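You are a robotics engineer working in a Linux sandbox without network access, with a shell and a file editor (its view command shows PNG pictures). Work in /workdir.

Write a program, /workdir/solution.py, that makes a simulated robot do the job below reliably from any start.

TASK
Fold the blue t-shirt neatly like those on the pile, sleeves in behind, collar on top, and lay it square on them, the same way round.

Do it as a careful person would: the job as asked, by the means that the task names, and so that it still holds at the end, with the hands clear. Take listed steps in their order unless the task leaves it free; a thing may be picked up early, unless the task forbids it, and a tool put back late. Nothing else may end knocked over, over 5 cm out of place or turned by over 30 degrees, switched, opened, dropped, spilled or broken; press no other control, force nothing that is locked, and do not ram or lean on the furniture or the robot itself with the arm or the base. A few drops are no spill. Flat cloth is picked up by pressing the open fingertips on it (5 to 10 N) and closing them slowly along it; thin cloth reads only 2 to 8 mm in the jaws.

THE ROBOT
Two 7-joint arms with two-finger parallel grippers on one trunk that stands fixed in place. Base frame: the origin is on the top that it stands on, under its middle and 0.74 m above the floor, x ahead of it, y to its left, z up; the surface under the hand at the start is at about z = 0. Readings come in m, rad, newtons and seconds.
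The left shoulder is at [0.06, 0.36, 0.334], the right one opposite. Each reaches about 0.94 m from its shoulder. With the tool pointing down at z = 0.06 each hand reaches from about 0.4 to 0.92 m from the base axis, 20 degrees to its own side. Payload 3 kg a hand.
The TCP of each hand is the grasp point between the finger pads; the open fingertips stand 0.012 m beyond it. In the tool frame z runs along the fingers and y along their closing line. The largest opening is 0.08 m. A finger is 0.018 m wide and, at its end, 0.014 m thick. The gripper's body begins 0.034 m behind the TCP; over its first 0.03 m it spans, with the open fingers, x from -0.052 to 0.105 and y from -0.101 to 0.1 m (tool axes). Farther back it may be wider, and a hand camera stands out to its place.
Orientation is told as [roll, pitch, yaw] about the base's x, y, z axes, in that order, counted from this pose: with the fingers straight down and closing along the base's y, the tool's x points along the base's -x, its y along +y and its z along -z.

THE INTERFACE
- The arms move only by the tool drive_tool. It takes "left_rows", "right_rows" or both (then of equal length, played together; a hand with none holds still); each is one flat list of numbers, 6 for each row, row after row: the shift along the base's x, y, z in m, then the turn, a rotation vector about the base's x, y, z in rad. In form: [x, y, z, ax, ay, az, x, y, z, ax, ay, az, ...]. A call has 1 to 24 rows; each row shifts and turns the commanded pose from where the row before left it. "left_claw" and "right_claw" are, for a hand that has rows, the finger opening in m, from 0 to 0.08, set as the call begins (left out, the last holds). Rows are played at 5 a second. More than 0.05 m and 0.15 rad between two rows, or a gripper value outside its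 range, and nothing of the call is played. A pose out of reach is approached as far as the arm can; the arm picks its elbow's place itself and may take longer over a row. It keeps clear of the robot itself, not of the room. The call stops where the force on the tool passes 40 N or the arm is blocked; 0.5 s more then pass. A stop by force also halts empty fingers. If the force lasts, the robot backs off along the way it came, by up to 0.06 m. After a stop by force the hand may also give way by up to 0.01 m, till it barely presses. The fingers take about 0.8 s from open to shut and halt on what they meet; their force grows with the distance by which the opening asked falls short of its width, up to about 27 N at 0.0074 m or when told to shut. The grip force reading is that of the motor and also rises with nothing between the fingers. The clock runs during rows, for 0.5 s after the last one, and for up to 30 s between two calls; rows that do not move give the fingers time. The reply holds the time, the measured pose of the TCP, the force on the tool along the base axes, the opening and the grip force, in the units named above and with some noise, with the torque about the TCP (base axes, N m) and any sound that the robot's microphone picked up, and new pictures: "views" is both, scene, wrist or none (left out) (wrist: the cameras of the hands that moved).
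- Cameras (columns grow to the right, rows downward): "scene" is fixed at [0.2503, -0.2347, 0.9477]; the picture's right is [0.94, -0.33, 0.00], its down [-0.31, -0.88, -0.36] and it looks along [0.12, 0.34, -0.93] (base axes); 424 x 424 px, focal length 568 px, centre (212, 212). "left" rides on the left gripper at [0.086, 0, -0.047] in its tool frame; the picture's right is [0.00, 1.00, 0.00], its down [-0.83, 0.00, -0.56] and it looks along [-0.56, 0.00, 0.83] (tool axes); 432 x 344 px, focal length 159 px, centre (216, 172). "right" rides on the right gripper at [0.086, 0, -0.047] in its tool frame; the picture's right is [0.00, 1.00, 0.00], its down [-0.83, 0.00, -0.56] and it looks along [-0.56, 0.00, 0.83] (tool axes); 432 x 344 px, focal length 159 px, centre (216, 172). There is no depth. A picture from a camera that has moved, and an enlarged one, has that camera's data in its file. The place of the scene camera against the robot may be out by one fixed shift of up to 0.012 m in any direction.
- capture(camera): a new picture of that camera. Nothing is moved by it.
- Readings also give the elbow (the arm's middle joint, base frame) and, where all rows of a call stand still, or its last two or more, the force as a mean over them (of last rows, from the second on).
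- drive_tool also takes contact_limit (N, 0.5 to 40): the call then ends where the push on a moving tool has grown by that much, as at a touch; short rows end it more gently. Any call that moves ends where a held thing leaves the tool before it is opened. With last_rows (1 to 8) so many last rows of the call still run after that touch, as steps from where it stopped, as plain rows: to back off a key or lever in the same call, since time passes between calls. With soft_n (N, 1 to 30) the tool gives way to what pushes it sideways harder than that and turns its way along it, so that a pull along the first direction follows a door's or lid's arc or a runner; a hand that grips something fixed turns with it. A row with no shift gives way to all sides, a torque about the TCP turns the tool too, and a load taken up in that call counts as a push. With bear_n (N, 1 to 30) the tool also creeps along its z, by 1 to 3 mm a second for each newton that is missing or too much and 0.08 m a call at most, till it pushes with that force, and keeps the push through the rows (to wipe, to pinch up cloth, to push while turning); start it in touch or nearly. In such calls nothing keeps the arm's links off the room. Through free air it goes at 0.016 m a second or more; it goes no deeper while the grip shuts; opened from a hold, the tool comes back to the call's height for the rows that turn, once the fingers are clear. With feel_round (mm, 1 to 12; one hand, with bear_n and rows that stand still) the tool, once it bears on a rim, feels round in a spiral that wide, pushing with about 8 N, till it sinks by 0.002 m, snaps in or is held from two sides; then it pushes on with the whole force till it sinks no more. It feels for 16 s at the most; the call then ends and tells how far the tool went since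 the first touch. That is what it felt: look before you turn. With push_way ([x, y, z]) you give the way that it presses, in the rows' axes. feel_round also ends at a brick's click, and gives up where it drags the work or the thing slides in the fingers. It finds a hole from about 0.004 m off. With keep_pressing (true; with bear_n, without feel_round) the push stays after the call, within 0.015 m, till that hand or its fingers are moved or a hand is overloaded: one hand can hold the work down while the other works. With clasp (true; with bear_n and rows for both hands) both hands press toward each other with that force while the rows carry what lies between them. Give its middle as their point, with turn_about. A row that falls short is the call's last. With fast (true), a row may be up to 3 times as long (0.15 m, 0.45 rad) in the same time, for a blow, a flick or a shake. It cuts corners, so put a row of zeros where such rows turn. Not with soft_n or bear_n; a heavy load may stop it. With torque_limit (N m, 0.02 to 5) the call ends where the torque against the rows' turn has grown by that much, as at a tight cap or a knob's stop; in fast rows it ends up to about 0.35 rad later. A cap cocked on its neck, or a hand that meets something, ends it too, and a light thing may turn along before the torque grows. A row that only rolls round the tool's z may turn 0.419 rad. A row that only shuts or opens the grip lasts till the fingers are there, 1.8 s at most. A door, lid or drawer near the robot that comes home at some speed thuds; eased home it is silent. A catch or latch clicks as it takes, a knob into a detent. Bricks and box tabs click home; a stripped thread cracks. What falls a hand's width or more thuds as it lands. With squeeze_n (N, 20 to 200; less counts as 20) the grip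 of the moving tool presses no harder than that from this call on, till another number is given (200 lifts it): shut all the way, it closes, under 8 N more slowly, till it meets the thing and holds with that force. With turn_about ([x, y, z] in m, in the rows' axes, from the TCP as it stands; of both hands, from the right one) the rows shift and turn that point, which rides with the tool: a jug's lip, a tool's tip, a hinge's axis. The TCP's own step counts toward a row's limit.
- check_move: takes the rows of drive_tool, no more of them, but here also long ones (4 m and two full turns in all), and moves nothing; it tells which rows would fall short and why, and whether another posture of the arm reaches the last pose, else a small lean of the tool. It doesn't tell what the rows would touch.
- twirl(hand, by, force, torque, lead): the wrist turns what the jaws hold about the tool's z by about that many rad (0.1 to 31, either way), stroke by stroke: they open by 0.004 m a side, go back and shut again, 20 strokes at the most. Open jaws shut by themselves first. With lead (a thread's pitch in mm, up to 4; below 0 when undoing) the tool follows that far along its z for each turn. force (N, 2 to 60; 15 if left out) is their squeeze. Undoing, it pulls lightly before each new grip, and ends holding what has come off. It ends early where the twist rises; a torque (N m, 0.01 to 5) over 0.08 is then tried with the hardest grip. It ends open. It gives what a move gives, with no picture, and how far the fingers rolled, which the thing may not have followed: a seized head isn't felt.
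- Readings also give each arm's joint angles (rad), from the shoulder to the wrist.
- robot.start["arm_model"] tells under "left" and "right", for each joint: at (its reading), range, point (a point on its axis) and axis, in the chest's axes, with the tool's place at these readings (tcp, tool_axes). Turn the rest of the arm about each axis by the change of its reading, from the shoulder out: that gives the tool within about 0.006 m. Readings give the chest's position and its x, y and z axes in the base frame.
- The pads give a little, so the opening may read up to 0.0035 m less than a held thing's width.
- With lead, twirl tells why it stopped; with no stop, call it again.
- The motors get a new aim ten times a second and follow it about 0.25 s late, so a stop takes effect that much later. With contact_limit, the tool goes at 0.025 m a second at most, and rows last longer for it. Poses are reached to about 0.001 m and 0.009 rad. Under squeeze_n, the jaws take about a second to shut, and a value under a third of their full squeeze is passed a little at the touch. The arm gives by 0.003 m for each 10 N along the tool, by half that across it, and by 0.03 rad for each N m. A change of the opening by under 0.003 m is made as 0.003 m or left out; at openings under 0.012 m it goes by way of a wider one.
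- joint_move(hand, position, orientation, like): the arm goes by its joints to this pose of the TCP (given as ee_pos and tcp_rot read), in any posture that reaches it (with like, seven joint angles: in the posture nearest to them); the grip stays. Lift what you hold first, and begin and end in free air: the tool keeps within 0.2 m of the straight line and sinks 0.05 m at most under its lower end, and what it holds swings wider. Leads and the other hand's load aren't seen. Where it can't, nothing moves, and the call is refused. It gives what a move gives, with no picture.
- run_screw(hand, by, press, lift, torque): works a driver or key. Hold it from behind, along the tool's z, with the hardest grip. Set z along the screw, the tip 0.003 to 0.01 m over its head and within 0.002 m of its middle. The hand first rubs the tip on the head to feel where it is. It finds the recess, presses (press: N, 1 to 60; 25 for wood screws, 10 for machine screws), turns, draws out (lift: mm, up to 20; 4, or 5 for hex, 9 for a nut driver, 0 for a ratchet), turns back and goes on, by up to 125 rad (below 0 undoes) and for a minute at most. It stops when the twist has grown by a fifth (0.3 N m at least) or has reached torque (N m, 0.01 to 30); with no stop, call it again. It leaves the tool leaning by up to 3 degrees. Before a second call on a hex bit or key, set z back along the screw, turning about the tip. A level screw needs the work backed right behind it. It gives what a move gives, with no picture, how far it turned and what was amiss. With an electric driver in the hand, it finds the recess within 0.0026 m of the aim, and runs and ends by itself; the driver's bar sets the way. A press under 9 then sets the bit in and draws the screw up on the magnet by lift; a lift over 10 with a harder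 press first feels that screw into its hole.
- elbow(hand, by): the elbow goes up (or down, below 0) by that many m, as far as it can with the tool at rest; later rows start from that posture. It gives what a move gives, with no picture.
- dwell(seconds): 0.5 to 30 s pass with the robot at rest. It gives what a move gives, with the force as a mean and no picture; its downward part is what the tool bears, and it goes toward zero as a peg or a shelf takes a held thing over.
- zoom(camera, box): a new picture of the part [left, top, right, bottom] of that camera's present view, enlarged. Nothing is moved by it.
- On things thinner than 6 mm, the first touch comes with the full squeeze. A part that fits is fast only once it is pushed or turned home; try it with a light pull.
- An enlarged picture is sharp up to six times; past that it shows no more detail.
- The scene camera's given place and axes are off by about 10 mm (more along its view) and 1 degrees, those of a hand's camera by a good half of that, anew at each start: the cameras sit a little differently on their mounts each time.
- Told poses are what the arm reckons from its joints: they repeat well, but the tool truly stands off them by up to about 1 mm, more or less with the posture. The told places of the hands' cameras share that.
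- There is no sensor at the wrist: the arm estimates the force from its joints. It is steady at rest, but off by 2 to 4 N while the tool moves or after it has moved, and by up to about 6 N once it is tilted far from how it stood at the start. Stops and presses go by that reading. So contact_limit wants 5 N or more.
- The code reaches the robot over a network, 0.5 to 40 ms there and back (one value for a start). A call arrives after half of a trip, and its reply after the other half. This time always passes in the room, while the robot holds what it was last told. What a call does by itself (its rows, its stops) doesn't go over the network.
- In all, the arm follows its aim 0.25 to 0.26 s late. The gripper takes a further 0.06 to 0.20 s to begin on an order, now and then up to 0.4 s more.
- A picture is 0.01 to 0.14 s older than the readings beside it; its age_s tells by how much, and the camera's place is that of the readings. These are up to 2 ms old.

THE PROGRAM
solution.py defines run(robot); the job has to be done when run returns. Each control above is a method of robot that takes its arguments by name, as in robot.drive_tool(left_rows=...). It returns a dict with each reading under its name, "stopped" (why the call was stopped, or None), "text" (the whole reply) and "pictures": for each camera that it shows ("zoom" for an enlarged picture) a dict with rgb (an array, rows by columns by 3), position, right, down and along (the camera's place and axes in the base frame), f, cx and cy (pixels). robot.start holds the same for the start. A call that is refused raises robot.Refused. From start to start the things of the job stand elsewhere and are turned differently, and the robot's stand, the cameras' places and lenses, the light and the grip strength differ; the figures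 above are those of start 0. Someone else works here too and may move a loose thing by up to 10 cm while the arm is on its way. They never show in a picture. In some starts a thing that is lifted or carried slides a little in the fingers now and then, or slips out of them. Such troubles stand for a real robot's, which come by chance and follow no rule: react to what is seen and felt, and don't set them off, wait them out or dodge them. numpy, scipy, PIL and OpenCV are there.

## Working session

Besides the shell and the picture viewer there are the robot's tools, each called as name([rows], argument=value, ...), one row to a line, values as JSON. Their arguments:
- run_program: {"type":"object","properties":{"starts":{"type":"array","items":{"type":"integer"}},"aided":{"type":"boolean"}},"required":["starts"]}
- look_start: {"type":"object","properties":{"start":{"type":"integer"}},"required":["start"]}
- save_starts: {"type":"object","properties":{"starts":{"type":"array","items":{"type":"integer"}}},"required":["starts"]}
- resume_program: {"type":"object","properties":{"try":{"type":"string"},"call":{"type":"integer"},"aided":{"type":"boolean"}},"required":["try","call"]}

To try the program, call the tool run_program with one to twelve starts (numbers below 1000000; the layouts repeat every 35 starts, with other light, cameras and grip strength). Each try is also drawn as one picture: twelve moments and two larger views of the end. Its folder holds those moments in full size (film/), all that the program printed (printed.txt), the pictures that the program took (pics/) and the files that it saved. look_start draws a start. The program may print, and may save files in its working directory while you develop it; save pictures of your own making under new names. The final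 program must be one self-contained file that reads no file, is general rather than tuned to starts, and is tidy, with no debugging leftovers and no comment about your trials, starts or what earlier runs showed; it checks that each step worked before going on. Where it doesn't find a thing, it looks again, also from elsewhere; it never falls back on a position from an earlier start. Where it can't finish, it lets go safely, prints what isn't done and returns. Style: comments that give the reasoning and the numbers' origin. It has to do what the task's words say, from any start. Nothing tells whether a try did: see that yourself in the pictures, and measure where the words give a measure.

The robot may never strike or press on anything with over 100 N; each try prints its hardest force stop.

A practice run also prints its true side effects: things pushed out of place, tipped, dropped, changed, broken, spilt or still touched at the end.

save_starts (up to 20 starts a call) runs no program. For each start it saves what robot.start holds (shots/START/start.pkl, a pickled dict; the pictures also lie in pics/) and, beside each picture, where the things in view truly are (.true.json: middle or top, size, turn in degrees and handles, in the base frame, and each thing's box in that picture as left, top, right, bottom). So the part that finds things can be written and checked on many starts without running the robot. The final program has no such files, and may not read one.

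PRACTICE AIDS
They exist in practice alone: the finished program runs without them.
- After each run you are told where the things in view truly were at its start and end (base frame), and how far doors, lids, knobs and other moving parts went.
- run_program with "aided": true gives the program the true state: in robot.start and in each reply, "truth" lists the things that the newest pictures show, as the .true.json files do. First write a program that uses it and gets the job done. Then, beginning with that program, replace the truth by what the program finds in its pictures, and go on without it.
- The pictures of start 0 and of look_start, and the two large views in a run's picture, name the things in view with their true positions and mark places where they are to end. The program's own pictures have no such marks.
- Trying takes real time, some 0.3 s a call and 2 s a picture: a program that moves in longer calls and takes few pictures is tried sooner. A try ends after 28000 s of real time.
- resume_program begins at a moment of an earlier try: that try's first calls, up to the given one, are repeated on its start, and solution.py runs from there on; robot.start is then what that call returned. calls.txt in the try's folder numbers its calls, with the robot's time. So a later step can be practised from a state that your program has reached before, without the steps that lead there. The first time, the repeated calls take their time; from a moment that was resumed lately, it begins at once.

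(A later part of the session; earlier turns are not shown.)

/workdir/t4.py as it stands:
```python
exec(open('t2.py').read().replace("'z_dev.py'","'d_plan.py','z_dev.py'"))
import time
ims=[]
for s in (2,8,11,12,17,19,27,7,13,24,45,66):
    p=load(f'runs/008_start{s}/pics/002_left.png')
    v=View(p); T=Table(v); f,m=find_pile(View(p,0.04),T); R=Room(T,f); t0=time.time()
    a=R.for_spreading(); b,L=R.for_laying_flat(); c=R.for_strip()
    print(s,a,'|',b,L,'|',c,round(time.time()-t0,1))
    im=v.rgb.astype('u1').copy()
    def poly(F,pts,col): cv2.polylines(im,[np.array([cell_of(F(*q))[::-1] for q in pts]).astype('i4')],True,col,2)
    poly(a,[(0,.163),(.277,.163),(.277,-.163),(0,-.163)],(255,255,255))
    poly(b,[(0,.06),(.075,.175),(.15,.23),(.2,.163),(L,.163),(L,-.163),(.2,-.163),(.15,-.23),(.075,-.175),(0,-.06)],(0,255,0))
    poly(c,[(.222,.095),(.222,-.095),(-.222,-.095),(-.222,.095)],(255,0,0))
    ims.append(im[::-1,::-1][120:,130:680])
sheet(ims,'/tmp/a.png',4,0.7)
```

```bash
cd /workdir; cat src/a_head.py src/b_arms.py
```

```text
"""Fold a crumpled t-shirt and lay it on the pile of folded ones."""
import cv2
import numpy as np
from scipy import ndimage
from scipy.optimize import least_squares
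from scipy.spatial.transform import Rotation

HANDS = ("left", "right")
SIDE = {"left": 1.0, "right": -1.0}
OTHER = {"left": "right", "right": "left"}
UP = np.array([0.0, 0.0, 1.0])
QUARTER = np.pi / 2

# The robot, from its description.
SHOULDER = {"left": np.array([0.06, 0.36]), "right": np.array([0.06, -0.36])}
MAST = np.array([0.01, 0.0])          # foot of the camera mast between the arms
CAMERA_AT = np.array([0.086, 0.0, -0.047])
CAMERA_AXES = np.array([[0.0, 1.0, 0.0], [-0.827, 0.0, -0.562], [-0.562, 0.0, 0.827]]).T
TOOL_DOWN = np.diag([-1.0, 1.0, -1.0])   # the tool's axes at roll = pitch = yaw = 0

# The garment, measured in pictures of it lying flat (m). "Along" counts from the hem.
LENGTH = 0.435
HALF_WIDTH = 0.157
PILE_SIZE = np.array([0.229, 0.189])  # a folded shirt, along and across
PILE_TOP = 0.048
FOLD = 0.088                          # the side folds, from the middle line


class Trouble(Exception):
    """A step did not come out as meant."""


class Stopped(Trouble):
    """The robot ended a move by itself."""


def unit(v):
    return v / np.linalg.norm(v)


def heading(angle):
    return np.array([np.cos(angle), np.sin(angle)])


def bearing(v):
    return np.arctan2(v[1], v[0])


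def left_of(v):
    return np.array([-v[1], v[0]])


def distance(xy, place):
    return np.linalg.norm(xy - place, axis=-1)


def wrap(angle):
    return (angle + np.pi) % (2 * np.pi) - np.pi


def at(xy, z):
    return np.array([xy[0], xy[1], z])


class Frame:
    """A place and a direction on the table; frame(a, b) lies a along it and b to its left."""

    def __init__(self, origin, angle):
        self.origin, self.angle = np.asarray(origin, float), float(angle)
        self.along = heading(angle)
        self.across = left_of(self.along)

    def __call__(self, a, b=0.0):
        return self.origin + np.multiply.outer(a, self.along) + np.multiply.outer(b, self.across)

    def local(self, xy):
        return (np.asarray(xy)[..., :2] - self.origin) @ np.stack([self.along, self.across], 1)

    def __repr__(self):
        return f"({self.origin[0]:.3f}, {self.origin[1]:.3f}) at {np.degrees(self.angle):.0f} deg"


# ---------------------------------------------------------------- arms

def leaned(hand, position, tilt, margin):
    """The tilt (a level rotation vector) with as much lean added as keeps the place in reach.

    The wrist is 0.21 m from the TCP and works from 0.21 to 0.69 m off its shoulder. So it gives way
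    outward close to a shoulder or to the mast, and stays behind at full stretch. At the table's
    height the tool stays as upright as it can, so that both fingers touch."""
    z = position[2]
    wrist = position[:2] - 0.2 * left_of(tilt)
    radius = distance(wrist, SHOULDER[hand])
    nearest = np.interp(z, [0.02, 0.06], [0.215, 0.31]) + margin
    farthest = 0.06 + np.sqrt(0.695 ** 2 - min(abs(z - 0.124), 0.6) ** 2) - margin
    lean = (max(nearest - radius, 0) - max(radius - farthest, 0)) * unit(wrist - SHOULDER[hand])
    for post, gap in ((MAST, np.interp(z, [0.03, 0.13], [0.12, 0.21])), (SHOULDER[OTHER[hand]], 0.24 + margin)):
        lean += max(gap - distance(wrist, post), 0) * unit(wrist - post)
    tilt = tilt + left_of(lean) / 0.205
    return tilt * 1.2 / max(np.linalg.norm(tilt), 1.2)


def way(position, yaw=None, tilt=None):
    """A waypoint: the TCP's place, its yaw and its tilt; what is left out stays as it was."""
    return np.r_[position, np.nan if yaw is None else yaw, (np.nan, np.nan) if tilt is None else tilt]


def wrist_toward(direction):
    """The tilt that brings the wrist this way (a level vector, as long as the angle)."""
    return left_of(direction)


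def turned_by(yaw, tilt):
    return Rotation.from_rotvec(np.r_[tilt, 0.0]) * Rotation.from_rotvec(yaw * UP)


def orientation(hand, waypoint, margin=0.0):
    return turned_by(waypoint[3], leaned(hand, waypoint[:3], waypoint[4:], margin))


def body(hand, waypoint):
    """The lower corners of the gripper's body at a waypoint."""
    corners = np.array([[x, y, -0.034] for x in (-0.052, 0.105) for y in (-0.1, 0.1)])
    return waypoint[:3] + orientation(hand, waypoint).apply(corners @ TOOL_DOWN)


def wrist_yaw(hand, xy, yaw):
    """The same yaw, give or take whole turns, nearest to the middle of the last joint's range."""
    middle = bearing(xy - SHOULDER[hand]) - SIDE[hand] * np.pi / 4
    return middle + wrap(yaw - middle)


def yaws_for(places):
    """Yaws that turn the hands' cameras away from each other; the jaws then close across the pair."""
    pair = bearing(places["left"] - places["right"])
    return {hand: wrist_yaw(hand, places[hand], pair + np.pi * (hand == "left")) for hand in HANDS}


class Arms:
    """Moves through waypoints, and the readings after the last move."""

    def __init__(self, robot):
        self.robot = robot
        self.yaw = {hand: robot.start[hand + "_tcp_rot"][2] for hand in HANDS}
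        self.tilt = {hand: np.zeros(2) for hand in HANDS}
        self.read(robot.start)

    def read(self, reply):
        self.position = {hand: np.array(reply[hand + "_ee_pos"]) for hand in HANDS}
        self.rotation = {hand: Rotation.from_euler("xyz", reply[hand + "_tcp_rot"]) for hand in HANDS}
        self.force = {hand: np.array(reply[hand + "_ft_force"]) for hand in HANDS}
        self.opening = {hand: reply[hand + "_opening"] for hand in HANDS}
        for hand in HANDS:
            _, _, z, w = self.rotation[hand].as_quat()
            self.yaw[hand] += wrap(2 * np.arctan2(z, w) - self.yaw[hand])

    def stations(self, paths, step):
        """The waypoints with as many between them as it takes rows; the hands pass theirs together."""
        found = {hand: [way(self.position[hand], self.yaw[hand], self.tilt[hand])] for hand in paths}
        for k in range(max(map(len, paths.values()))):
            last = {hand: found[hand][-1] for hand in paths}
            goal = {hand: path[min(k, len(path) - 1)] for hand, path in paths.items()}
            goal = {hand: np.where(np.isnan(goal[hand]), last[hand], goal[hand]) for hand in paths}
            count = max(max(distance(goal[hand][:3], last[hand][:3]) / step,
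                            distance(goal[hand][3:], last[hand][3:]) / min(6 * step, 0.33)) for hand in paths)
            for hand in paths:
                found[hand] += list(np.linspace(last[hand], goal[hand], max(int(np.ceil(count - 0.01)), 1) + 1)[1:])
        return {hand: np.array(found[hand][1:]) for hand in paths}

    def rows(self, hand, stations, margin=0.0):
        """The rows from the hand's pose through these stations, within the limits of a fast row."""
        position, rotation = self.position[hand], self.rotation[hand]
        rows = []
        for station in stations:
            shift = station[:3] - position
            turn = (orientation(hand, station, margin) * rotation.inv()).as_rotvec()
            shift *= 0.149 / max(np.linalg.norm(shift), 0.149)
            turn *= 0.44 / max(np.linalg.norm(turn), 0.44)
            rows.append(np.r_[shift, turn])
            position, rotation = position + shift, Rotation.from_rotvec(turn) * rotation
        return np.array(rows)

    def drive(self, rows, claw=None):
        order = {hand + "_rows": rows[hand].ravel().tolist() for hand in rows}
        if claw is not None:
            order.update({hand + "_claw": claw for hand in rows})
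        if any((np.linalg.norm(part.reshape(-1, 2, 3), axis=2) > [0.0499, 0.149]).any() for part in rows.values()):
            order["fast"] = True
        reply = self.robot.drive_tool(**order)
        self.read(reply)
        log_move(self, reply)
        if reply["stopped"]:
            raise Stopped(reply["stopped"])

    def go(self, paths, step=0.045, claw=None, within=0.008):
        """Moves the hands through their waypoints, by `step` metres a row at the most.

        A call ends at a row that falls short. The move then goes on from there with more lean."""
        ahead = self.stations(paths, step)
        self.tilt.update({hand: ahead[hand][-1, 4:] for hand in paths})
        margin = 0.0
        while len(next(iter(ahead.values()))):
            self.drive({hand: self.rows(hand, ahead[hand][:24], margin) for hand in paths}, claw)
            off = np.max([distance(ahead[hand][:24, :3], self.position[hand]) for hand in paths], 0)
            done = len(off)
            if off[-1] > within:
                done, margin = off.argmin(), margin + 0.025
                if margin > 0.06:
                    raise Trouble(f"a hand fell short by {off[-1]:.3f} m")
            ahead = {hand: ahead[hand][done:] for hand in paths}

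    def reaches(self, hand, waypoint):
        turn = (orientation(hand, waypoint) * self.rotation[hand].inv()).as_rotvec()
        row = np.r_[waypoint[:3] - self.position[hand], turn]
        return "stretched" not in self.robot.check_move(**{hand + "_rows": row.tolist()})["text"]

    def set_jaws(self, opening, hands=HANDS):
        self.drive({hand: np.zeros((1, 6)) for hand in hands}, opening)

    def holds(self, hand):
        """Empty jaws read 0; a single layer of this cloth reads about a millimetre."""
        return 0.0006 < self.opening[hand] < 0.03
```

```bash
cd /workdir; cat src/c_vision.py src/d_plan.py
```

```text
# ---------------------------------------------------------------- pictures

CELL = 0.002                          # side of a cell of the table's map (m)
GRID = np.stack(np.meshgrid(np.arange(-0.1, 0.95, CELL), np.arange(-0.8, 0.8, CELL), indexing="ij"), -1)


def project(picture, points):
    rays = points - picture["position"]
    depth = np.maximum(rays @ picture["along"], 1e-6)
    return (picture["cx"] + picture["f"] * (rays @ picture["right"]) / depth - 0.5,
            picture["cy"] + picture["f"] * (rays @ picture["down"]) / depth - 0.5)


def cell_of(xy):
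    return (np.asarray(xy) - GRID[0, 0]) / CELL


def sample(layer, xy):
    """The values of a map at places on the table."""
    return ndimage.map_coordinates(layer.astype(np.float32), np.moveaxis(cell_of(xy), -1, 0), order=1, mode="nearest")


def disc(radius):
    n = 2 * int(round(radius / CELL)) + 1
    return cv2.getStructuringElement(cv2.MORPH_ELLIPSE, (n, n))


def opened(mask, radius):
    return cv2.morphologyEx(mask.astype(np.uint8), cv2.MORPH_OPEN, disc(radius)) > 0


def grown(mask, radius):
    return cv2.dilate(mask.astype(np.uint8), disc(radius)) > 0


def blobs(mask, least_area):
    """The connected parts of a mask, the largest first."""
    labels, count = ndimage.label(mask)
    areas = np.bincount(labels.ravel(), minlength=count + 1) * CELL ** 2
    return [labels == k for k in np.argsort(-areas) if k and areas[k] >= least_area]


def area(mask):
    return mask.sum() * CELL ** 2


def outline(mask):
    """A blob's border as points on the table, anticlockwise, a cell or so apart."""
    contours, _ = cv2.findContours(mask.astype(np.uint8), cv2.RETR_EXTERNAL, cv2.CHAIN_APPROX_NONE)
    points = GRID[0, 0] + max(contours, key=len)[:, 0, ::-1] * CELL
    return points if cv2.contourArea(points.astype(np.float32), oriented=True) > 0 else points[::-1]


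class View:
    """A picture laid onto the level plane at height z, and what its colours show."""

    def __init__(self, picture, z=0.004):
        self.picture = picture
        u, v = project(picture, np.dstack([GRID, np.full(GRID.shape[:2], z)]))
        rows, columns = picture["rgb"].shape[:2]
        self.seen = (u >= 0) & (u <= columns - 1) & (v >= 0) & (v <= rows - 1)
        self.rgb = cv2.remap(picture["rgb"].astype(np.float32), u.astype(np.float32), v.astype(np.float32),
                             cv2.INTER_LINEAR, borderMode=cv2.BORDER_REPLICATE)
        r, g, b = np.moveaxis(cv2.GaussianBlur(self.rgb, (0, 0), 0.7), -1, 0)
        # Blue against red reads 0.15 to 0.45 on the cloth, in light and shadow alike, and below -0.08 on
        # wood and floor. The grey robot and the cloth's blurred rim both read about 0, so such a
        # reading counts only right beside true blue.
        blueness = (b - r) / (b + r + 8)
        room = self.seen & (np.linalg.norm(GRID - MAST, axis=-1) > 0.075) & (GRID[..., 0] > 0.02)
        sure = opened(room & (blueness > 0.11) & (b > 0.9 * g), 0.002)
        self.cloth = ndimage.binary_fill_holes(room & grown(sure, 0.006) & (blueness > -0.03))
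        # The print's red and yellow arcs are what is warm within the blue.
        self.arcs = self.cloth & (blueness < -0.15)


class Table:
    """The table's far and right edges: the lines where the bright wood ends."""

    def __init__(self, view):
        bright = np.log(cv2.GaussianBlur(view.rgb[..., 1], (0, 0), 1.5) + 10)

        def step(normal, distances, stretch):
            """How much brighter it is just inside than just outside of each line."""
            points = distances[:, None, None] * normal + stretch[None, :, None] * left_of(normal)
            rise = sample(bright, points - 0.008 * normal) - sample(bright, points + 0.008 * normal)
            return (np.clip(rise, -0.5, 0.5) * sample(view.seen, points)).mean(1)

        distances, stretch = np.arange(0.3, 0.85, 0.004), np.arange(-0.35, 0.55, 0.01)
        angles = np.radians(np.arange(-70, 70.1, 1.0))
        steps = np.array([step(heading(a), distances, stretch) for a in angles])
        steps = ndimage.uniform_filter1d(steps, 3, axis=1)
        i, j = np.unravel_index(steps.argmax(), steps.shape)
        self.sure = steps[i, j] > 0.15
        self.out, self.far = heading(angles[i]), distances[j]
        sides = step(-left_of(self.out), distances, np.arange(self.far - 0.25, self.far, 0.01))
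        self.right = distances[sides.argmax()] if sides.max() > 0.2 else distances[-1]

    def beyond(self, xy):
        """How far a place lies off the table (below 0: on it)."""
        xy = np.asarray(xy)
        return np.maximum(xy @ self.out - self.far, -xy @ left_of(self.out) - self.right)


def rectangle(mask):
    """The smallest rectangle round a blob: a frame in its middle along its longer side, and its size."""
    middle, size, degrees = cv2.minAreaRect(outline(mask).astype(np.float32))
    longer = int(size[1] > size[0])
    return Frame(middle, np.radians(degrees) + longer * QUARTER), np.array([size[longer], size[1 - longer]]) + CELL


def find_pile(view, table):
    """The folded shirts: a frame in their middle that points from the collar to the fold, and their mask.

    They are the blue rectangle with the whole print on it; the print lies toward the fold."""
    best = None
    for blob in blobs(opened(view.cloth & (table.beyond(GRID) < 0.04), 0.012), 0.025):
        frame, size = rectangle(blob)
        arc = blob & view.arcs
        misfit = np.abs(size - PILE_SIZE).max()
        if misfit < 0.04 and area(blob) > 0.8 * size.prod() and area(arc) > 0.001:
            if frame.local(GRID[arc].mean(0))[0] < 0:
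                frame = Frame(frame.origin, wrap(frame.angle + np.pi))
            if best is None or misfit < best[0]:
                best = (misfit, frame, blob)
    return best[1:] if best else (None, None)


class Eye:
    """The left hand's camera, looking straight down. Its told place and axes are some 5 mm and half
    a degree out, which would miss a corner; a few views of one landmark measure that error."""

    def __init__(self, arms):
        self.arms = arms
        self.error = np.zeros(6)      # a turn and a shift in the camera's own axes

    @staticmethod
    def over(xy, height, yaw=0.0, pitch=0.6):
        """The waypoint that puts the camera there. It looks 0.6 rad off the fingers: straight down at that pitch."""
        tilt = wrist_toward(pitch * heading(yaw))
        position = at(xy, height) - turned_by(yaw, tilt).apply(TOOL_DOWN @ CAMERA_AT)
        return way(position, yaw, tilt)

    def facing(self, xy, height):
        """A waypoint with that place in the middle of what the fingers leave free of the picture."""
        out = xy - SHOULDER["left"]
        radius = np.clip(np.linalg.norm(out), 0.33, 0.53)
        return self.over(SHOULDER["left"] + radius * unit(out), height, bearing(out),
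                         0.33 - np.arctan2(np.linalg.norm(out) - radius, height))

    def corrected(self, picture, error):
        axes = np.stack([picture[key] for key in ("right", "down", "along")], 1)
        true_axes = axes @ Rotation.from_rotvec(error[:3]).as_matrix()
        return dict(picture, position=picture["position"] + axes @ error[3:],
                    right=true_axes[:, 0], down=true_axes[:, 1], along=true_axes[:, 2])

    def picture(self, hand="left", region=None):
        """A picture, enlarged on the points of `region` if these are given."""
        robot = self.arms.robot
        picture = robot.capture(camera=hand)["pictures"][hand] if region is None else None
        if region is not None:
            lens = robot.start["pictures"][hand]
            tool = self.arms.rotation[hand].as_matrix() @ TOOL_DOWN
            axes = tool @ CAMERA_AXES
            u, v = project(dict(lens, position=self.arms.position[hand] + tool @ CAMERA_AT,
                                right=axes[:, 0], down=axes[:, 1], along=axes[:, 2]), region)
            rows, columns = lens["rgb"].shape[:2]
            box = np.clip([u.min(), v.min(), u.max(), v.max()], [0, 0, 40, 40], [columns - 40, rows - 40, columns, rows])
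            picture = robot.zoom(camera=hand, box=[int(b) for b in box])["pictures"]["zoom"]
        picture = {key: np.asarray(value) if isinstance(value, list) else value for key, value in picture.items()}
        return self.corrected(picture, self.error) if hand == "left" else picture

    def calibrate(self, sightings):
        """Sightings are pairs of a picture and the place where it shows the same point of the pile's top."""
        pixels = [project(picture, at(xy, PILE_TOP)) for picture, xy in sightings]

        def misfit(x):
            seen = [np.subtract(project(self.corrected(picture, x[:6]), at(x[6:], PILE_TOP)), pixel) / picture["f"]
                    for (picture, _), pixel in zip(sightings, pixels)]
            # A sighting is good to 0.001 rad; the mount to 0.01 rad and 0.005 m.
            return np.r_[np.ravel(seen) / 0.001, x[:3] / 0.01, x[3:6] / 0.005]

        fit = least_squares(misfit, np.r_[np.zeros(6), np.median([xy for _, xy in sightings], 0)], loss="soft_l1", x_scale=0.01)
        self.error = fit.x[:6]
        log("calibration", fit.x.round(4), fit.fun.round(1))


def square(xy, half, z=0.0):
    return np.array([at(xy + half * np.array([i, j]), z) for i in (-1, 1) for j in (-1, 1)])


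def inside(mask, tip, radius):
    """The middle of the cloth near a point of its border."""
    return GRID[mask & (distance(GRID, tip) < radius)].mean(0)


def far_tips(mask):
    """The two ends of a heap. Where corners vie for an end, the one that stands out in the most directions wins."""
    points = outline(mask)
    spans = distance(points[:, None], points[None])
    outermost = points[(points @ heading(np.radians(np.arange(360)))).argmax(0)]
    votes = (distance(points[:, None], outermost[None]) < 0.007).sum(1) * (spans.max(1) > spans.max() - 0.006)
    first = votes.argmax()
    second = (votes * (spans[first] > 0.7 * spans.max())).argmax()
    return points[[first, second]]


def chest_of(arcs):
    """A frame on the print that points away from the collar: the arcs are widest across the shirt and open downward."""
    points = GRID[arcs]
    middle = points.mean(0)
    frame = Frame(middle, bearing(np.linalg.svd(points - middle, full_matrices=False)[2][1]))
    a, b = frame.local(points).T
    return frame if np.mean(a * b ** 2) > 0 else Frame(middle, wrap(frame.angle + np.pi))


# ---------------------------------------------------------------- where to work

def excess(v):
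    """The cost of overstepping a limit by v metres, with a mild wish for 5 cm to spare."""
    return np.maximum(v, 0) ** 2 + 0.02 * np.maximum(v + 0.05, 0) ** 2


class Room:
    """The free part of the table, and the search for a place on it for each step."""

    ORIGINS = np.stack(np.meshgrid(np.arange(0.13, 0.5, 0.01), np.arange(-0.3, 0.15, 0.01)), -1).reshape(-1, 2)

    def __init__(self, table, pile):
        self.table, self.pile = table, pile

    def off_pile(self, xy):
        """How far a place is from the pile (below 0: on it)."""
        out = np.abs(self.pile.local(xy)) - PILE_SIZE / 2
        return np.linalg.norm(np.maximum(out, 0), axis=-1) + np.minimum(out.max(-1), 0)

    def cloth(self, xy):
        """The cost of cloth lying there. The board under the pile shows 2 cm all round."""
        cost = excess(self.table.beyond(xy) + 0.005) + excess(0.025 - self.off_pile(xy))
        return cost + excess(0.11 - distance(xy, MAST)) + sum(excess(0.11 - distance(xy, s)) for s in SHOULDER.values())

    def patch(self, frame, start, end, half):
        """The mean cost of a rectangle of cloth."""
        return np.mean([self.cloth(frame(a, b)) for a in np.linspace(start, end, 4) for b in np.linspace(-half, half, 4)], 0)

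    def hand(self, hand, xy, nearest=0.17):
        """The cost of a hand passing there; it can lean to come that near to its shoulder."""
        radius = distance(xy, SHOULDER[hand])
        across = np.minimum(0.2 - xy[..., 0], -SIDE[hand] * xy[..., 1])     # the forearm must clear the mast
        return 3 * (excess(nearest - radius) + excess(radius - 0.745) + excess(0.18 - distance(xy, MAST))
                    + excess(0.3 - distance(xy, SHOULDER[OTHER[hand]])) + excess(across))

    def pinch(self, hand, xy):
        return self.hand(hand, xy, 0.225) + 3 * (excess(self.table.beyond(xy) + 0.04) + excess(0.07 - self.off_pile(xy)))

    def best(self, cost, angles, liked):
        """The frame with the least cost. `cost` gets a frame that stands for all origins at once."""
        found = []
        for angle in np.radians(angles):
            costs = cost(Frame(self.ORIGINS, angle)) + 3e-4 * (angle - np.radians(liked)) ** 2
            found.append((costs.min(), Frame(self.ORIGINS[costs.argmin()], angle)))
        return min(found, key=lambda pair: pair[0])

    def for_spreading(self):
        """The middle of the hem, pointing the way that the hands go on laying."""
        def cost(f):
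            total = 4 * self.patch(f, 0.0, 0.12, 0.17) + 2 * self.patch(f, 0.12, 0.27, 0.2)
            for hand, s in SIDE.items():
                total += self.pinch(hand, f(0.0, s * 0.16))
                total += self.hand(hand, f(-0.06, s * 0.217)) + self.hand(hand, f(0.25, s * 0.217))
            return total
        return self.best(cost, range(-30, 31, 5), 0)[1]

    def for_laying_flat(self):
        """The top of the collar, pointing to the hem, and how long the shirt may lie."""
        def cost(f, length):
            total = self.pinch("right", f(0.05, -FOLD)) + self.pinch("left", f(length - 0.02, -FOLD))
            total += 2 * self.cloth(f(length, -HALF_WIDTH)) + 0.1 * (LENGTH - length) ** 2
            total += 6 * self.patch(f, 0.0, length, HALF_WIDTH)
            for hand, s in SIDE.items():
                total += self.hand(hand, f(0.0, s * 0.152)) + self.hand(hand, f(length, s * 0.152))
                total += 0.5 * self.cloth(f(0.15, s * 0.22))
            return total
        found = [self.best(lambda f: cost(f, length), range(-10, 61, 5), 0) + (length,)
                 for length in (LENGTH, 0.37, 0.33, 0.29)]
        return min(found, key=lambda triple: triple[0])[1:]

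    def for_strip(self):
        """The middle of the shirt with its sides folded in, pointing from the collar to the hem."""
        def cost(f):
            total = self.pinch("left", f(0.0, 0.07)) + self.pinch("right", f(0.0, -0.07))
            total += 40 * self.patch(f, -0.225, 0.225, 0.1)
            for hand, s in SIDE.items():
                total += self.hand(hand, f(s * 0.2, 0.135)) + self.hand(hand, f(s * 0.2, -FOLD), 0.21)
                total += excess(0.06 - self.off_pile(f(s * 0.2, -FOLD)))
            return total
        return self.best(cost, range(0, 96, 5), 20)[1]
```

```bash
cd /workdir; cat src/e_job.py src/z_dev.py src/x6.py; cat v.py
```

```text
# ---------------------------------------------------------------- the job

PARK = way([0.42, -0.45, 0.38], 0.5, (0.0, 0.0))      # the right hand, out of the left camera's view


def corner(points, frame, end, side):
    """The corner of an outline at one end (+1, -1) of a frame and on one side of it."""
    a, b = (frame.local(points) * [end, side]).T
    return points[np.argmax(np.where(a > a.max() - 0.09, a + b, -np.inf))]


class Job:
    def __init__(self, robot):
        self.arms = Arms(robot)
        self.eye = Eye(self.arms)

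    # ------------------------------------------------------------ looking

    def look_from(self, pose, region=None):
        paths = {"left": [pose, pose]}
        if np.linalg.norm(self.arms.position["right"] - PARK[:3]) > 0.02:
            paths["right"] = [PARK]
        self.arms.go(paths, step=0.1, claw=0.08, within=0.1)
        return self.eye.picture(region=region)

    def survey(self):
        overview = self.look_from(self.eye.over((0.5, 0.05), 0.6))
        table = Table(View(overview))
        pile, _ = find_pile(View(overview, PILE_TOP), table)
        sightings = []
        for xy, height, yaw in (((0.5, 0.05), 0.6, 0.0), ((0.38, 0.2), 0.5, -2.8), ((0.45, 0.3), 0.5, -1.4),
                                ((0.55, 0.3), 0.32, 0.0), ((0.55, 0.4), 0.52, 0.0)):
            picture = self.look_from(self.eye.over(xy, height, yaw), square(pile.origin, 0.17, PILE_TOP))
            view = View(picture, PILE_TOP)
            arcs = view.arcs & (np.abs(pile.local(GRID)) < 0.09).all(-1)
            if area(arcs) > 0.001:
                sightings.append((picture, GRID[arcs].mean(0)))
        self.eye.calibrate(sightings)
        overview = self.eye.corrected(overview, self.eye.error)
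        table = Table(View(overview))
        found, mask = find_pile(View(self.eye.corrected(picture, self.eye.error), PILE_TOP), table)
        log("pile", pile, found, found and rectangle(mask)[1], "table", table.far, np.degrees(bearing(table.out)))
        self.room = Room(table, found or pile)
        return GRID[self.shirt_in(View(overview))].mean(0)

    def shirt_in(self, view):
        # The pile's top hides the table behind it as well.
        camera = view.picture["position"]
        above = camera[:2] + (GRID - camera[:2]) * (1 - PILE_TOP / camera[2])
        free = (np.minimum(self.room.off_pile(GRID), self.room.off_pile(above)) > 0.012) & (self.room.table.beyond(GRID) < 0.04)
        found = blobs(opened(view.cloth & free, 0.003), 0.015)
        if not found:
            raise Trouble("the shirt is not in view")
        return found[0]

    def see_shirt(self, xy, half=0.3, tag=""):
        """Looks down on a place; the shirt's mask."""
        self.view = View(self.look_from(self.eye.facing(xy, 0.52), square(xy, half)))
        keep(tag, self.view.picture)
        return self.shirt_in(self.view)

    # ------------------------------------------------------------ handling

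    def pinch(self, places, yaws, opening, low=0.014, over=0.16, splay=0.0, tag=""):
        arms = self.arms
        apart = unit(places["left"] - places["right"])
        arms.go({h: [way(at(places[h] + s * 0.2 * splay * apart, 0.3), yaws[h], wrist_toward(s * splay * apart)),
                     way(at(places[h], over)), way(at(places[h], 0.07))] for h, s in SIDE.items()}, step=0.09, claw=opening)
        snap(self, tag + "over")
        try:
            arms.go({h: [way(at(places[h], low + above)) for above in (0.022, 0.01, 0.005, 0.002, 0.0)] for h in HANDS})
        except Stopped:
            print("stop on touching", tag)
        for _ in range(3):
            try:
                arms.set_jaws(0.0)
                break
            except Stopped:
                print("stop on shutting", tag)
        if not all(arms.holds(h) for h in HANDS):
            raise Trouble("a pinch caught no cloth")

    def let_go(self, onward, opening=0.03):
        """Opens the jaws. The cloth's end stands upright in them, so they leave onward and stroke it down."""
        arms = self.arms
        arms.set_jaws(opening)
        ends = {h: arms.position[h][:2] + onward for h in HANDS}
        arms.go({h: [way(at(ends[h], arms.position[h][2] + 0.008)), way(at(ends[h], arms.position[h][2] + 0.06)),
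                     way(at(ends[h], 0.22))] for h in HANDS}, step=0.07, within=0.05)

    def lift(self, height, spread=0.0, shift=0.0):
        held = self.arms.position
        apart = unit((held["left"] - held["right"])[:2])
        self.arms.go({h: [way(at(held[h][:2] + SIDE[h] * spread * apart + shift, height))] for h in HANDS})

    @staticmethod
    def beside(hand, frame, half, point, splay=0.0):
        """One hand's waypoint for a point (along, height[, forward tilt]) of a path side by side."""
        s = SIDE[hand]
        place = frame(point[0], s * half)
        return way(at(place, point[1]), wrist_yaw(hand, place, frame.angle - s * QUARTER),
                   wrist_toward(sum(point[2:]) * frame.along + s * splay * frame.across))

    def abreast(self, frame, half, profile, right=None, splay=0.0, step=0.045):
        """The hands go side by side, `half` off the frame's line, through a profile; the right may have its own.

        On the way to its first point they circle their common middle, so that they keep their distance."""
        arms = self.arms
        paths = {h: [self.beside(h, frame, half, point, splay) for point in points]
                 for h, points in (("left", profile), ("right", right or profile))}
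        line = arms.position["left"] - arms.position["right"]
        angle = frame.angle + wrap(bearing(line) - QUARTER - frame.angle)
        begin = np.r_[arms.position["right"] + line / 2, angle, np.linalg.norm(line) / 2]
        end = np.r_[frame(profile[0][0]), profile[0][1], frame.angle, half]
        for h in HANDS:
            arc = []
            for part in np.linspace(0, 1, 2 + int(abs(frame.angle - angle) / 0.35))[1:-1]:
                x, y, z, turned, reach = begin + part * (end - begin)
                arc.append(self.beside(h, Frame((x, y), turned), reach, (0.0, z), splay))
                arc[-1][3] = arms.yaw[h] + part * (paths[h][0][3] - arms.yaw[h])
            paths[h] = arc + paths[h]
        arms.go(paths, step)

    # ------------------------------------------------------------ the steps

    def spread(self, mask):
        frame = self.room.for_spreading()
        ends = dict(zip(HANDS, sorted(far_tips(mask), key=lambda tip: -tip[1])))
        tips = {h: inside(mask, ends[h], 0.023) for h in HANDS}
        yaws = yaws_for(tips)
        yaws = {h: yaws[h] + V["yaw1"][k] for k, h in enumerate(HANDS)}
        log("spread", frame, tips, [area(mask & (distance(GRID, ends[h]) < 0.03)) / np.pi / 0.03 ** 2 for h in HANDS])
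        self.pinch(tips, yaws, 0.048, low=0.0148, over=0.2, tag="1")
        middle = (tips["left"] + tips["right"]) / 2
        self.lift(0.22, 0.012, 0.3 * (frame(0.05) - middle))
        profile = [(-0.02, 0.43), (-0.075, 0.37), (-0.04, 0.29), (0.15, 0.115)]
        end = 0.07 if self.room.off_pile(frame(0.24, 0.22)) < 0.07 else 0.03
        self.abreast(frame, 0.22, profile + [(0.265 - end / 2, end)], profile + [(0.25, 0.03)], step=0.05)
        self.let_go(0.015 * frame.along, 0.035)
        return frame

    def lay_flat(self, mask, lying):
        points = outline(mask)
        corners = {h: corner(points, lying, -1, SIDE[h]) for h in HANDS}
        hem = Frame((corners["left"] + corners["right"]) / 2, bearing(corners["left"] - corners["right"]) - QUARTER)
        places = {h: corners[h] + 0.014 * (hem.along - SIDE[h] * hem.across) for h in HANDS}
        yaws = {h: yaw + SIDE[h] * np.pi / 4 for h, yaw in yaws_for(places).items()}
        frame, length = self.room.for_laying_flat()
        width = distance(corners["left"], corners["right"])
        log("hem", hem, width, "flat", frame, length)
        mark("s1", places.values())
        self.pinch(places, yaws, 0.04, tag="2")
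        pleat = (LENGTH - length) / 2
        half = V["half2"]
        profile = [(0.05, 0.5), (-0.035, 0.48), (-0.02, 0.43)]
        if pleat > 0.01:
            first, pleat = V["first"], pleat + V["deeper"]
            profile += [(first + 0.015, 0.42 - first), (first - pleat - V["over"], 0.41 - first - pleat)]
        profile += [(length - 0.105, 0.09, V["tilt1"] / 2)]
        last = (length - 0.04, 0.03 + V["tilt1"] / 60, V["tilt1"])
        crowded = self.room.off_pile(frame(length - 0.02, half))
        self.lift(0.2, 0.0, 0.08 * hem.along)
        self.abreast(frame, half, profile + [last if crowded > 0.11 else last[:2] if crowded > 0.04 else (length - 0.05, 0.066)],
                     profile + [last], step=0.045)
        snap(self, "2laid")
        self.let_go(V["wipe"] * frame.along)
        return frame

    def fold_sides(self, mask, lying):
        points = outline(mask)
        right = corner(points, lying, 1, -1)
        edge = points[(distance(points, right) < 0.16) & (np.abs(lying.local(points)[:, 0] - lying.local(right)[0]) < 0.05)
                      & (lying.local(points)[:, 1] > lying.local(right)[1] + 0.03)]
        on_hem = edge[np.abs(distance(edge, right) - V["flap"]) < 0.012].mean(0)
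        hem = Frame(on_hem, bearing(on_hem - right) - QUARTER)
        chest = chest_of(mask & self.view.arcs)
        a, b = chest.local(points).T
        shoulder = a[np.abs(b + FOLD) < 0.012]
        top = np.median(shoulder[shoulder < 0])
        places = {"right": chest(top + V["inset"], -FOLD), "left": hem(-0.018)}
        frame = self.room.for_strip()
        span = distance(places["left"], places["right"])
        log("hem", hem, "chest", chest, "hem in chest", chest.local(hem.origin), "top", round(top, 3), "span", round(span, 3), "strip", frame)
        mark("flat", places.values())
        self.pinch(places, yaws_for(places), V["op2"], tag="3")
        span = max(span + 0.003, 0.296 - top - V["inset"])
        # The hands go side by side across the strip: toward its left edge, then back to the right one.
        sweep = Frame(frame(0.2 - span / 2), frame.angle - QUARTER)
        hem_end, collar_end = ([(FOLD - w + 0.16, 0.38), (FOLD - w + 0.15, 0.33), (FOLD - w - 0.023, w - 0.002),
                                (FOLD - w + 0.057, w - 0.027), (FOLD - 0.05, 0.075, V["tilt2"] / 2), (FOLD, V["z2"], V["tilt2"])]
                               for w in V["widths"])
        self.lift(0.15, 0.003, 0.06 * chest.across)
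        self.abreast(sweep, span / 2, hem_end[:1], collar_end[:1])
        snap(self, "3hang")
        self.abreast(sweep, span / 2, hem_end[1:], collar_end[1:], step=0.035)
        snap(self, "3laid")
        self.let_go(0.015 * sweep.along, 0.025)
        return frame

    def fold_and_stack(self, mask, lying):
        pile = self.room.pile
        strip, size = rectangle(mask)
        strip = Frame(strip.origin, lying.angle + wrap(2 * (strip.angle - lying.angle)) / 2)
        cells = GRID[mask]
        a, b = strip.local(cells).T
        along = np.arange(-0.16, 0.161, 0.02)
        edges = np.array([(b[np.abs(a - k) < 0.01].min(), b[np.abs(a - k) < 0.01].max()) for k in along])
        slope, offset = np.polyfit(along[:13], edges[:13].mean(1), 1)
        log("strip", strip, size, "print", strip.local(GRID[mask & self.view.arcs]).mean(0), "slope", round(slope, 3), "edges", *edges[::4])
        strip = Frame(strip(0.0, offset), strip.angle + slope)
        middle = Frame(strip(strip.local(cells)[:, 0].min() + V["fold"]), strip.angle)
        half, splay = V["halfD"], V["splay"]
        places = {h: middle(0.0, s * half) for h, s in SIDE.items()}
        mark("strip", places.values())
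        self.pinch(places, yaws_for(places), V["opD"], low=0.0152 + 0.007 * splay, splay=splay, tag="4")
        half += 0.001
        top = PILE_TOP
        self.lift(top + 0.27, 0.001)
        snap(self, "4hang")
        self.abreast(pile, half, [(-0.115, top + 0.26)], splay=splay, step=0.04)
        for height in np.arange(V["zD"], 0.12, 0.01):
            last = (0.122 - 0.6 * height, top + height, V["tiltD"])
            pose = self.beside("right", pile, half, last, splay)
            if body("right", pose)[:, 2].min() > 0.012 and self.arms.reaches("right", pose):
                break
        log("last", last)
        self.abreast(pile, half, [(-0.115, top + 0.225), (-0.04, top + 0.16), (last[0] - 0.035, last[1] + 0.03, V["tiltD"] / 2), last],
                     splay=splay, step=0.03)
        snap(self, "4laid")
        self.let_go(V["wipeD"] * pile.along)


import os, time, json
np.set_printoptions(precision=3,suppress=True,linewidth=200)
_LOG=open('log.txt','a'); _T0=time.time()
try: START=int(os.getcwd().split('start')[-1].split('_')[0])
except ValueError: START=-1
def log(*a): print(*a,file=_LOG,flush=True)
def log_move(arms,r):
    log(f"[{time.time()-_T0:5.0f} {r['clock']:5.1f}]",r['stopped'] or '',*[f"| {h[0]} {arms.position[h]} y{np.degrees(arms.yaw[h]):.0f} F{arms.force[h].round(1)} o{arms.opening[h]*1000:.1f}" for h in HANDS])
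    if 'short' in r['text'] or 'as far' in r['text']: log('   TEXT',[l for l in r['text'].split('\n') if 'short' in l or 'as far' in l])
import pickle
_KEPT={}
def keep(tag,p):
    _KEPT[tag]=dict(p); pickle.dump(_KEPT,open('kept.pkl','wb'))
def mark(tag,pts):
    _KEPT[tag]['marks']=np.array(list(pts)); pickle.dump(_KEPT,open('kept.pkl','wb'))
def snap(j,tag,cams=('left','right')):
    for c in cams: keep(tag+c[0],j.eye.picture(c))
V=dict(yaw1=(0.6,0.0),half2=0.147,first=0.24,over=0.02,deeper=0.01,tilt1=0.35,wipe=0.035,flap=0.074,inset=0.025,op2=0.03,widths=(0.163,0.174),z2=0.035,tilt2=0.3,
 fold=0.226,halfD=0.047,splay=0.33,opD=0.045,zD=0.03,tiltD=0.0,wipeD=0.01)
V.update({75:{},100:dict(tilt1=0.0,halfD=0.055),115:dict(tilt1=0.55,opD=0.06),85:dict(yaw1=(1.1,0.0),halfD=0.041),
 103:dict(yaw1=(1.1,0.0),widths=(0.155,0.168),tiltD=0.3),39:dict(half2=0.143,tilt2=0.0),63:dict(flap=0.08,widths=(0.155,0.174),opD=0.035),
 89:dict(tilt1=0.5,tiltD=0.3),77:dict(first=0.22),72:dict(yaw1=(1.1,0.0),over=0.0,deeper=0.02),83:dict(tilt1=0.0,halfD=0.055),97:dict(first=0.21,over=0.01)}.get(START,{}))
def run(robot):
    j=Job(robot)
    try:
        c=j.survey()
        f=j.spread(j.see_shirt(c,0.19,'heap'))
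        f=j.lay_flat(j.see_shirt(f(0.14),0.29,'s1'),f)
        f=j.fold_sides(j.see_shirt(f(0.2),0.3,'flat'),f)
        j.fold_and_stack(j.see_shirt(f(0.0),0.27,'strip'),f)
        p=j.room.pile.origin
        keep('end',j.look_from(j.eye.facing(p,0.52),square(p,0.19,0.05)))
        keep('side',j.look_from(j.eye.over(p+[0.06,-0.24],0.2,1.2,0.0),square(p,0.16,0.05)))
    except Trouble as e:
        log('TROUBLE',e); print('TROUBLE',e); snap(j,'trouble')
    _KEPT['pile']=(j.room.pile.origin,j.room.pile.angle); keep('last',{})
"""v.py RUN tag[,tag] [starts] : ortho views (tags heap s1 flat strip end) or raw pictures"""
import sys,pickle
exec(open('t4.py').read().split('import time')[0])
def kept(run,s): return pickle.load(open(f'runs/{run}_start{s}/kept.pkl','rb'))
def ortho(p,c,ang,half,n,z=0.004,gamma=0.65):
    F=Frame(c,ang); a,b=np.meshgrid(np.linspace(half,-half,n),np.linspace(half,-half,n),indexing='ij')
    Q=F(a,0*a)+np.multiply.outer(b,F.across); u,v=project(p,np.dstack([Q,0*a+z]))
    im=cv2.remap(p['rgb'],u.astype('f4'),v.astype('f4'),cv2.INTER_CUBIC); im=(255*(im/255.)**gamma).astype('u1')
    return im,lambda q:tuple(int(round(x)) for x in ((half-F.local(q))/(2*half)*(n-1))[::-1])
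def tile(K,tag,n):
    if tag not in K: return np.zeros((n,n,3),'u1')
    p=K[tag]
    if tag.rstrip('0123456789_') in('heap','s','flat','strip','end'):
        if tag.startswith('end'):
            c,ang=K['pile']; im,px=ortho(p,c,ang,.17,n,.058); F=Frame(c,ang)
            cv2.polylines(im,[np.array([px(F(i*.1145,j*.0945)) for i,j in((1,1),(1,-1),(-1,-1),(-1,1))])],True,(0,255,0),1); return im
        m=View(p).cloth
        if 'pile' in K: m=m&(distance(GRID,K['pile'][0])>.16)
        m=blobs(m,.005); c=GRID[m[0]].mean(0) if m else np.array([.35,0])
        im,px=ortho(p,c,0,.17 if tag=='heap' else .29,n)
        for q in p.get('marks',[]): cv2.circle(im,px(q),3,(255,0,0),-1)
        return im
    im=(255*(p['rgb']/255.)**.7).astype('u1'); return cv2.resize(im,(n,int(n*im.shape[0]/im.shape[1])),interpolation=cv2.INTER_AREA)
if __name__=='__main__':
    run=sys.argv[1]; tags=sys.argv[2].split(',')
    starts=sys.argv[3].split(',') if len(sys.argv)>3 and sys.argv[3]!='all' else sorted((d.split('start')[1] for d in glob.glob(f'runs/{run}_start*')),key=int)
    n=int(sys.argv[4]) if len(sys.argv)>4 else 320
    ims=[];lab=[]
    for s in starts:
        try: K=kept(run,s)
        except Exception: continue
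        for t in tags:
            if t in K or len(tags)>1: ims.append(tile(K,t,n)); lab.append(f'{s} {t}')
    sheet(ims,'/tmp/a.png',int(sys.argv[5]) if len(sys.argv)>5 else 4 if len(tags) in(1,2,4) else len(tags),1,lab)
```

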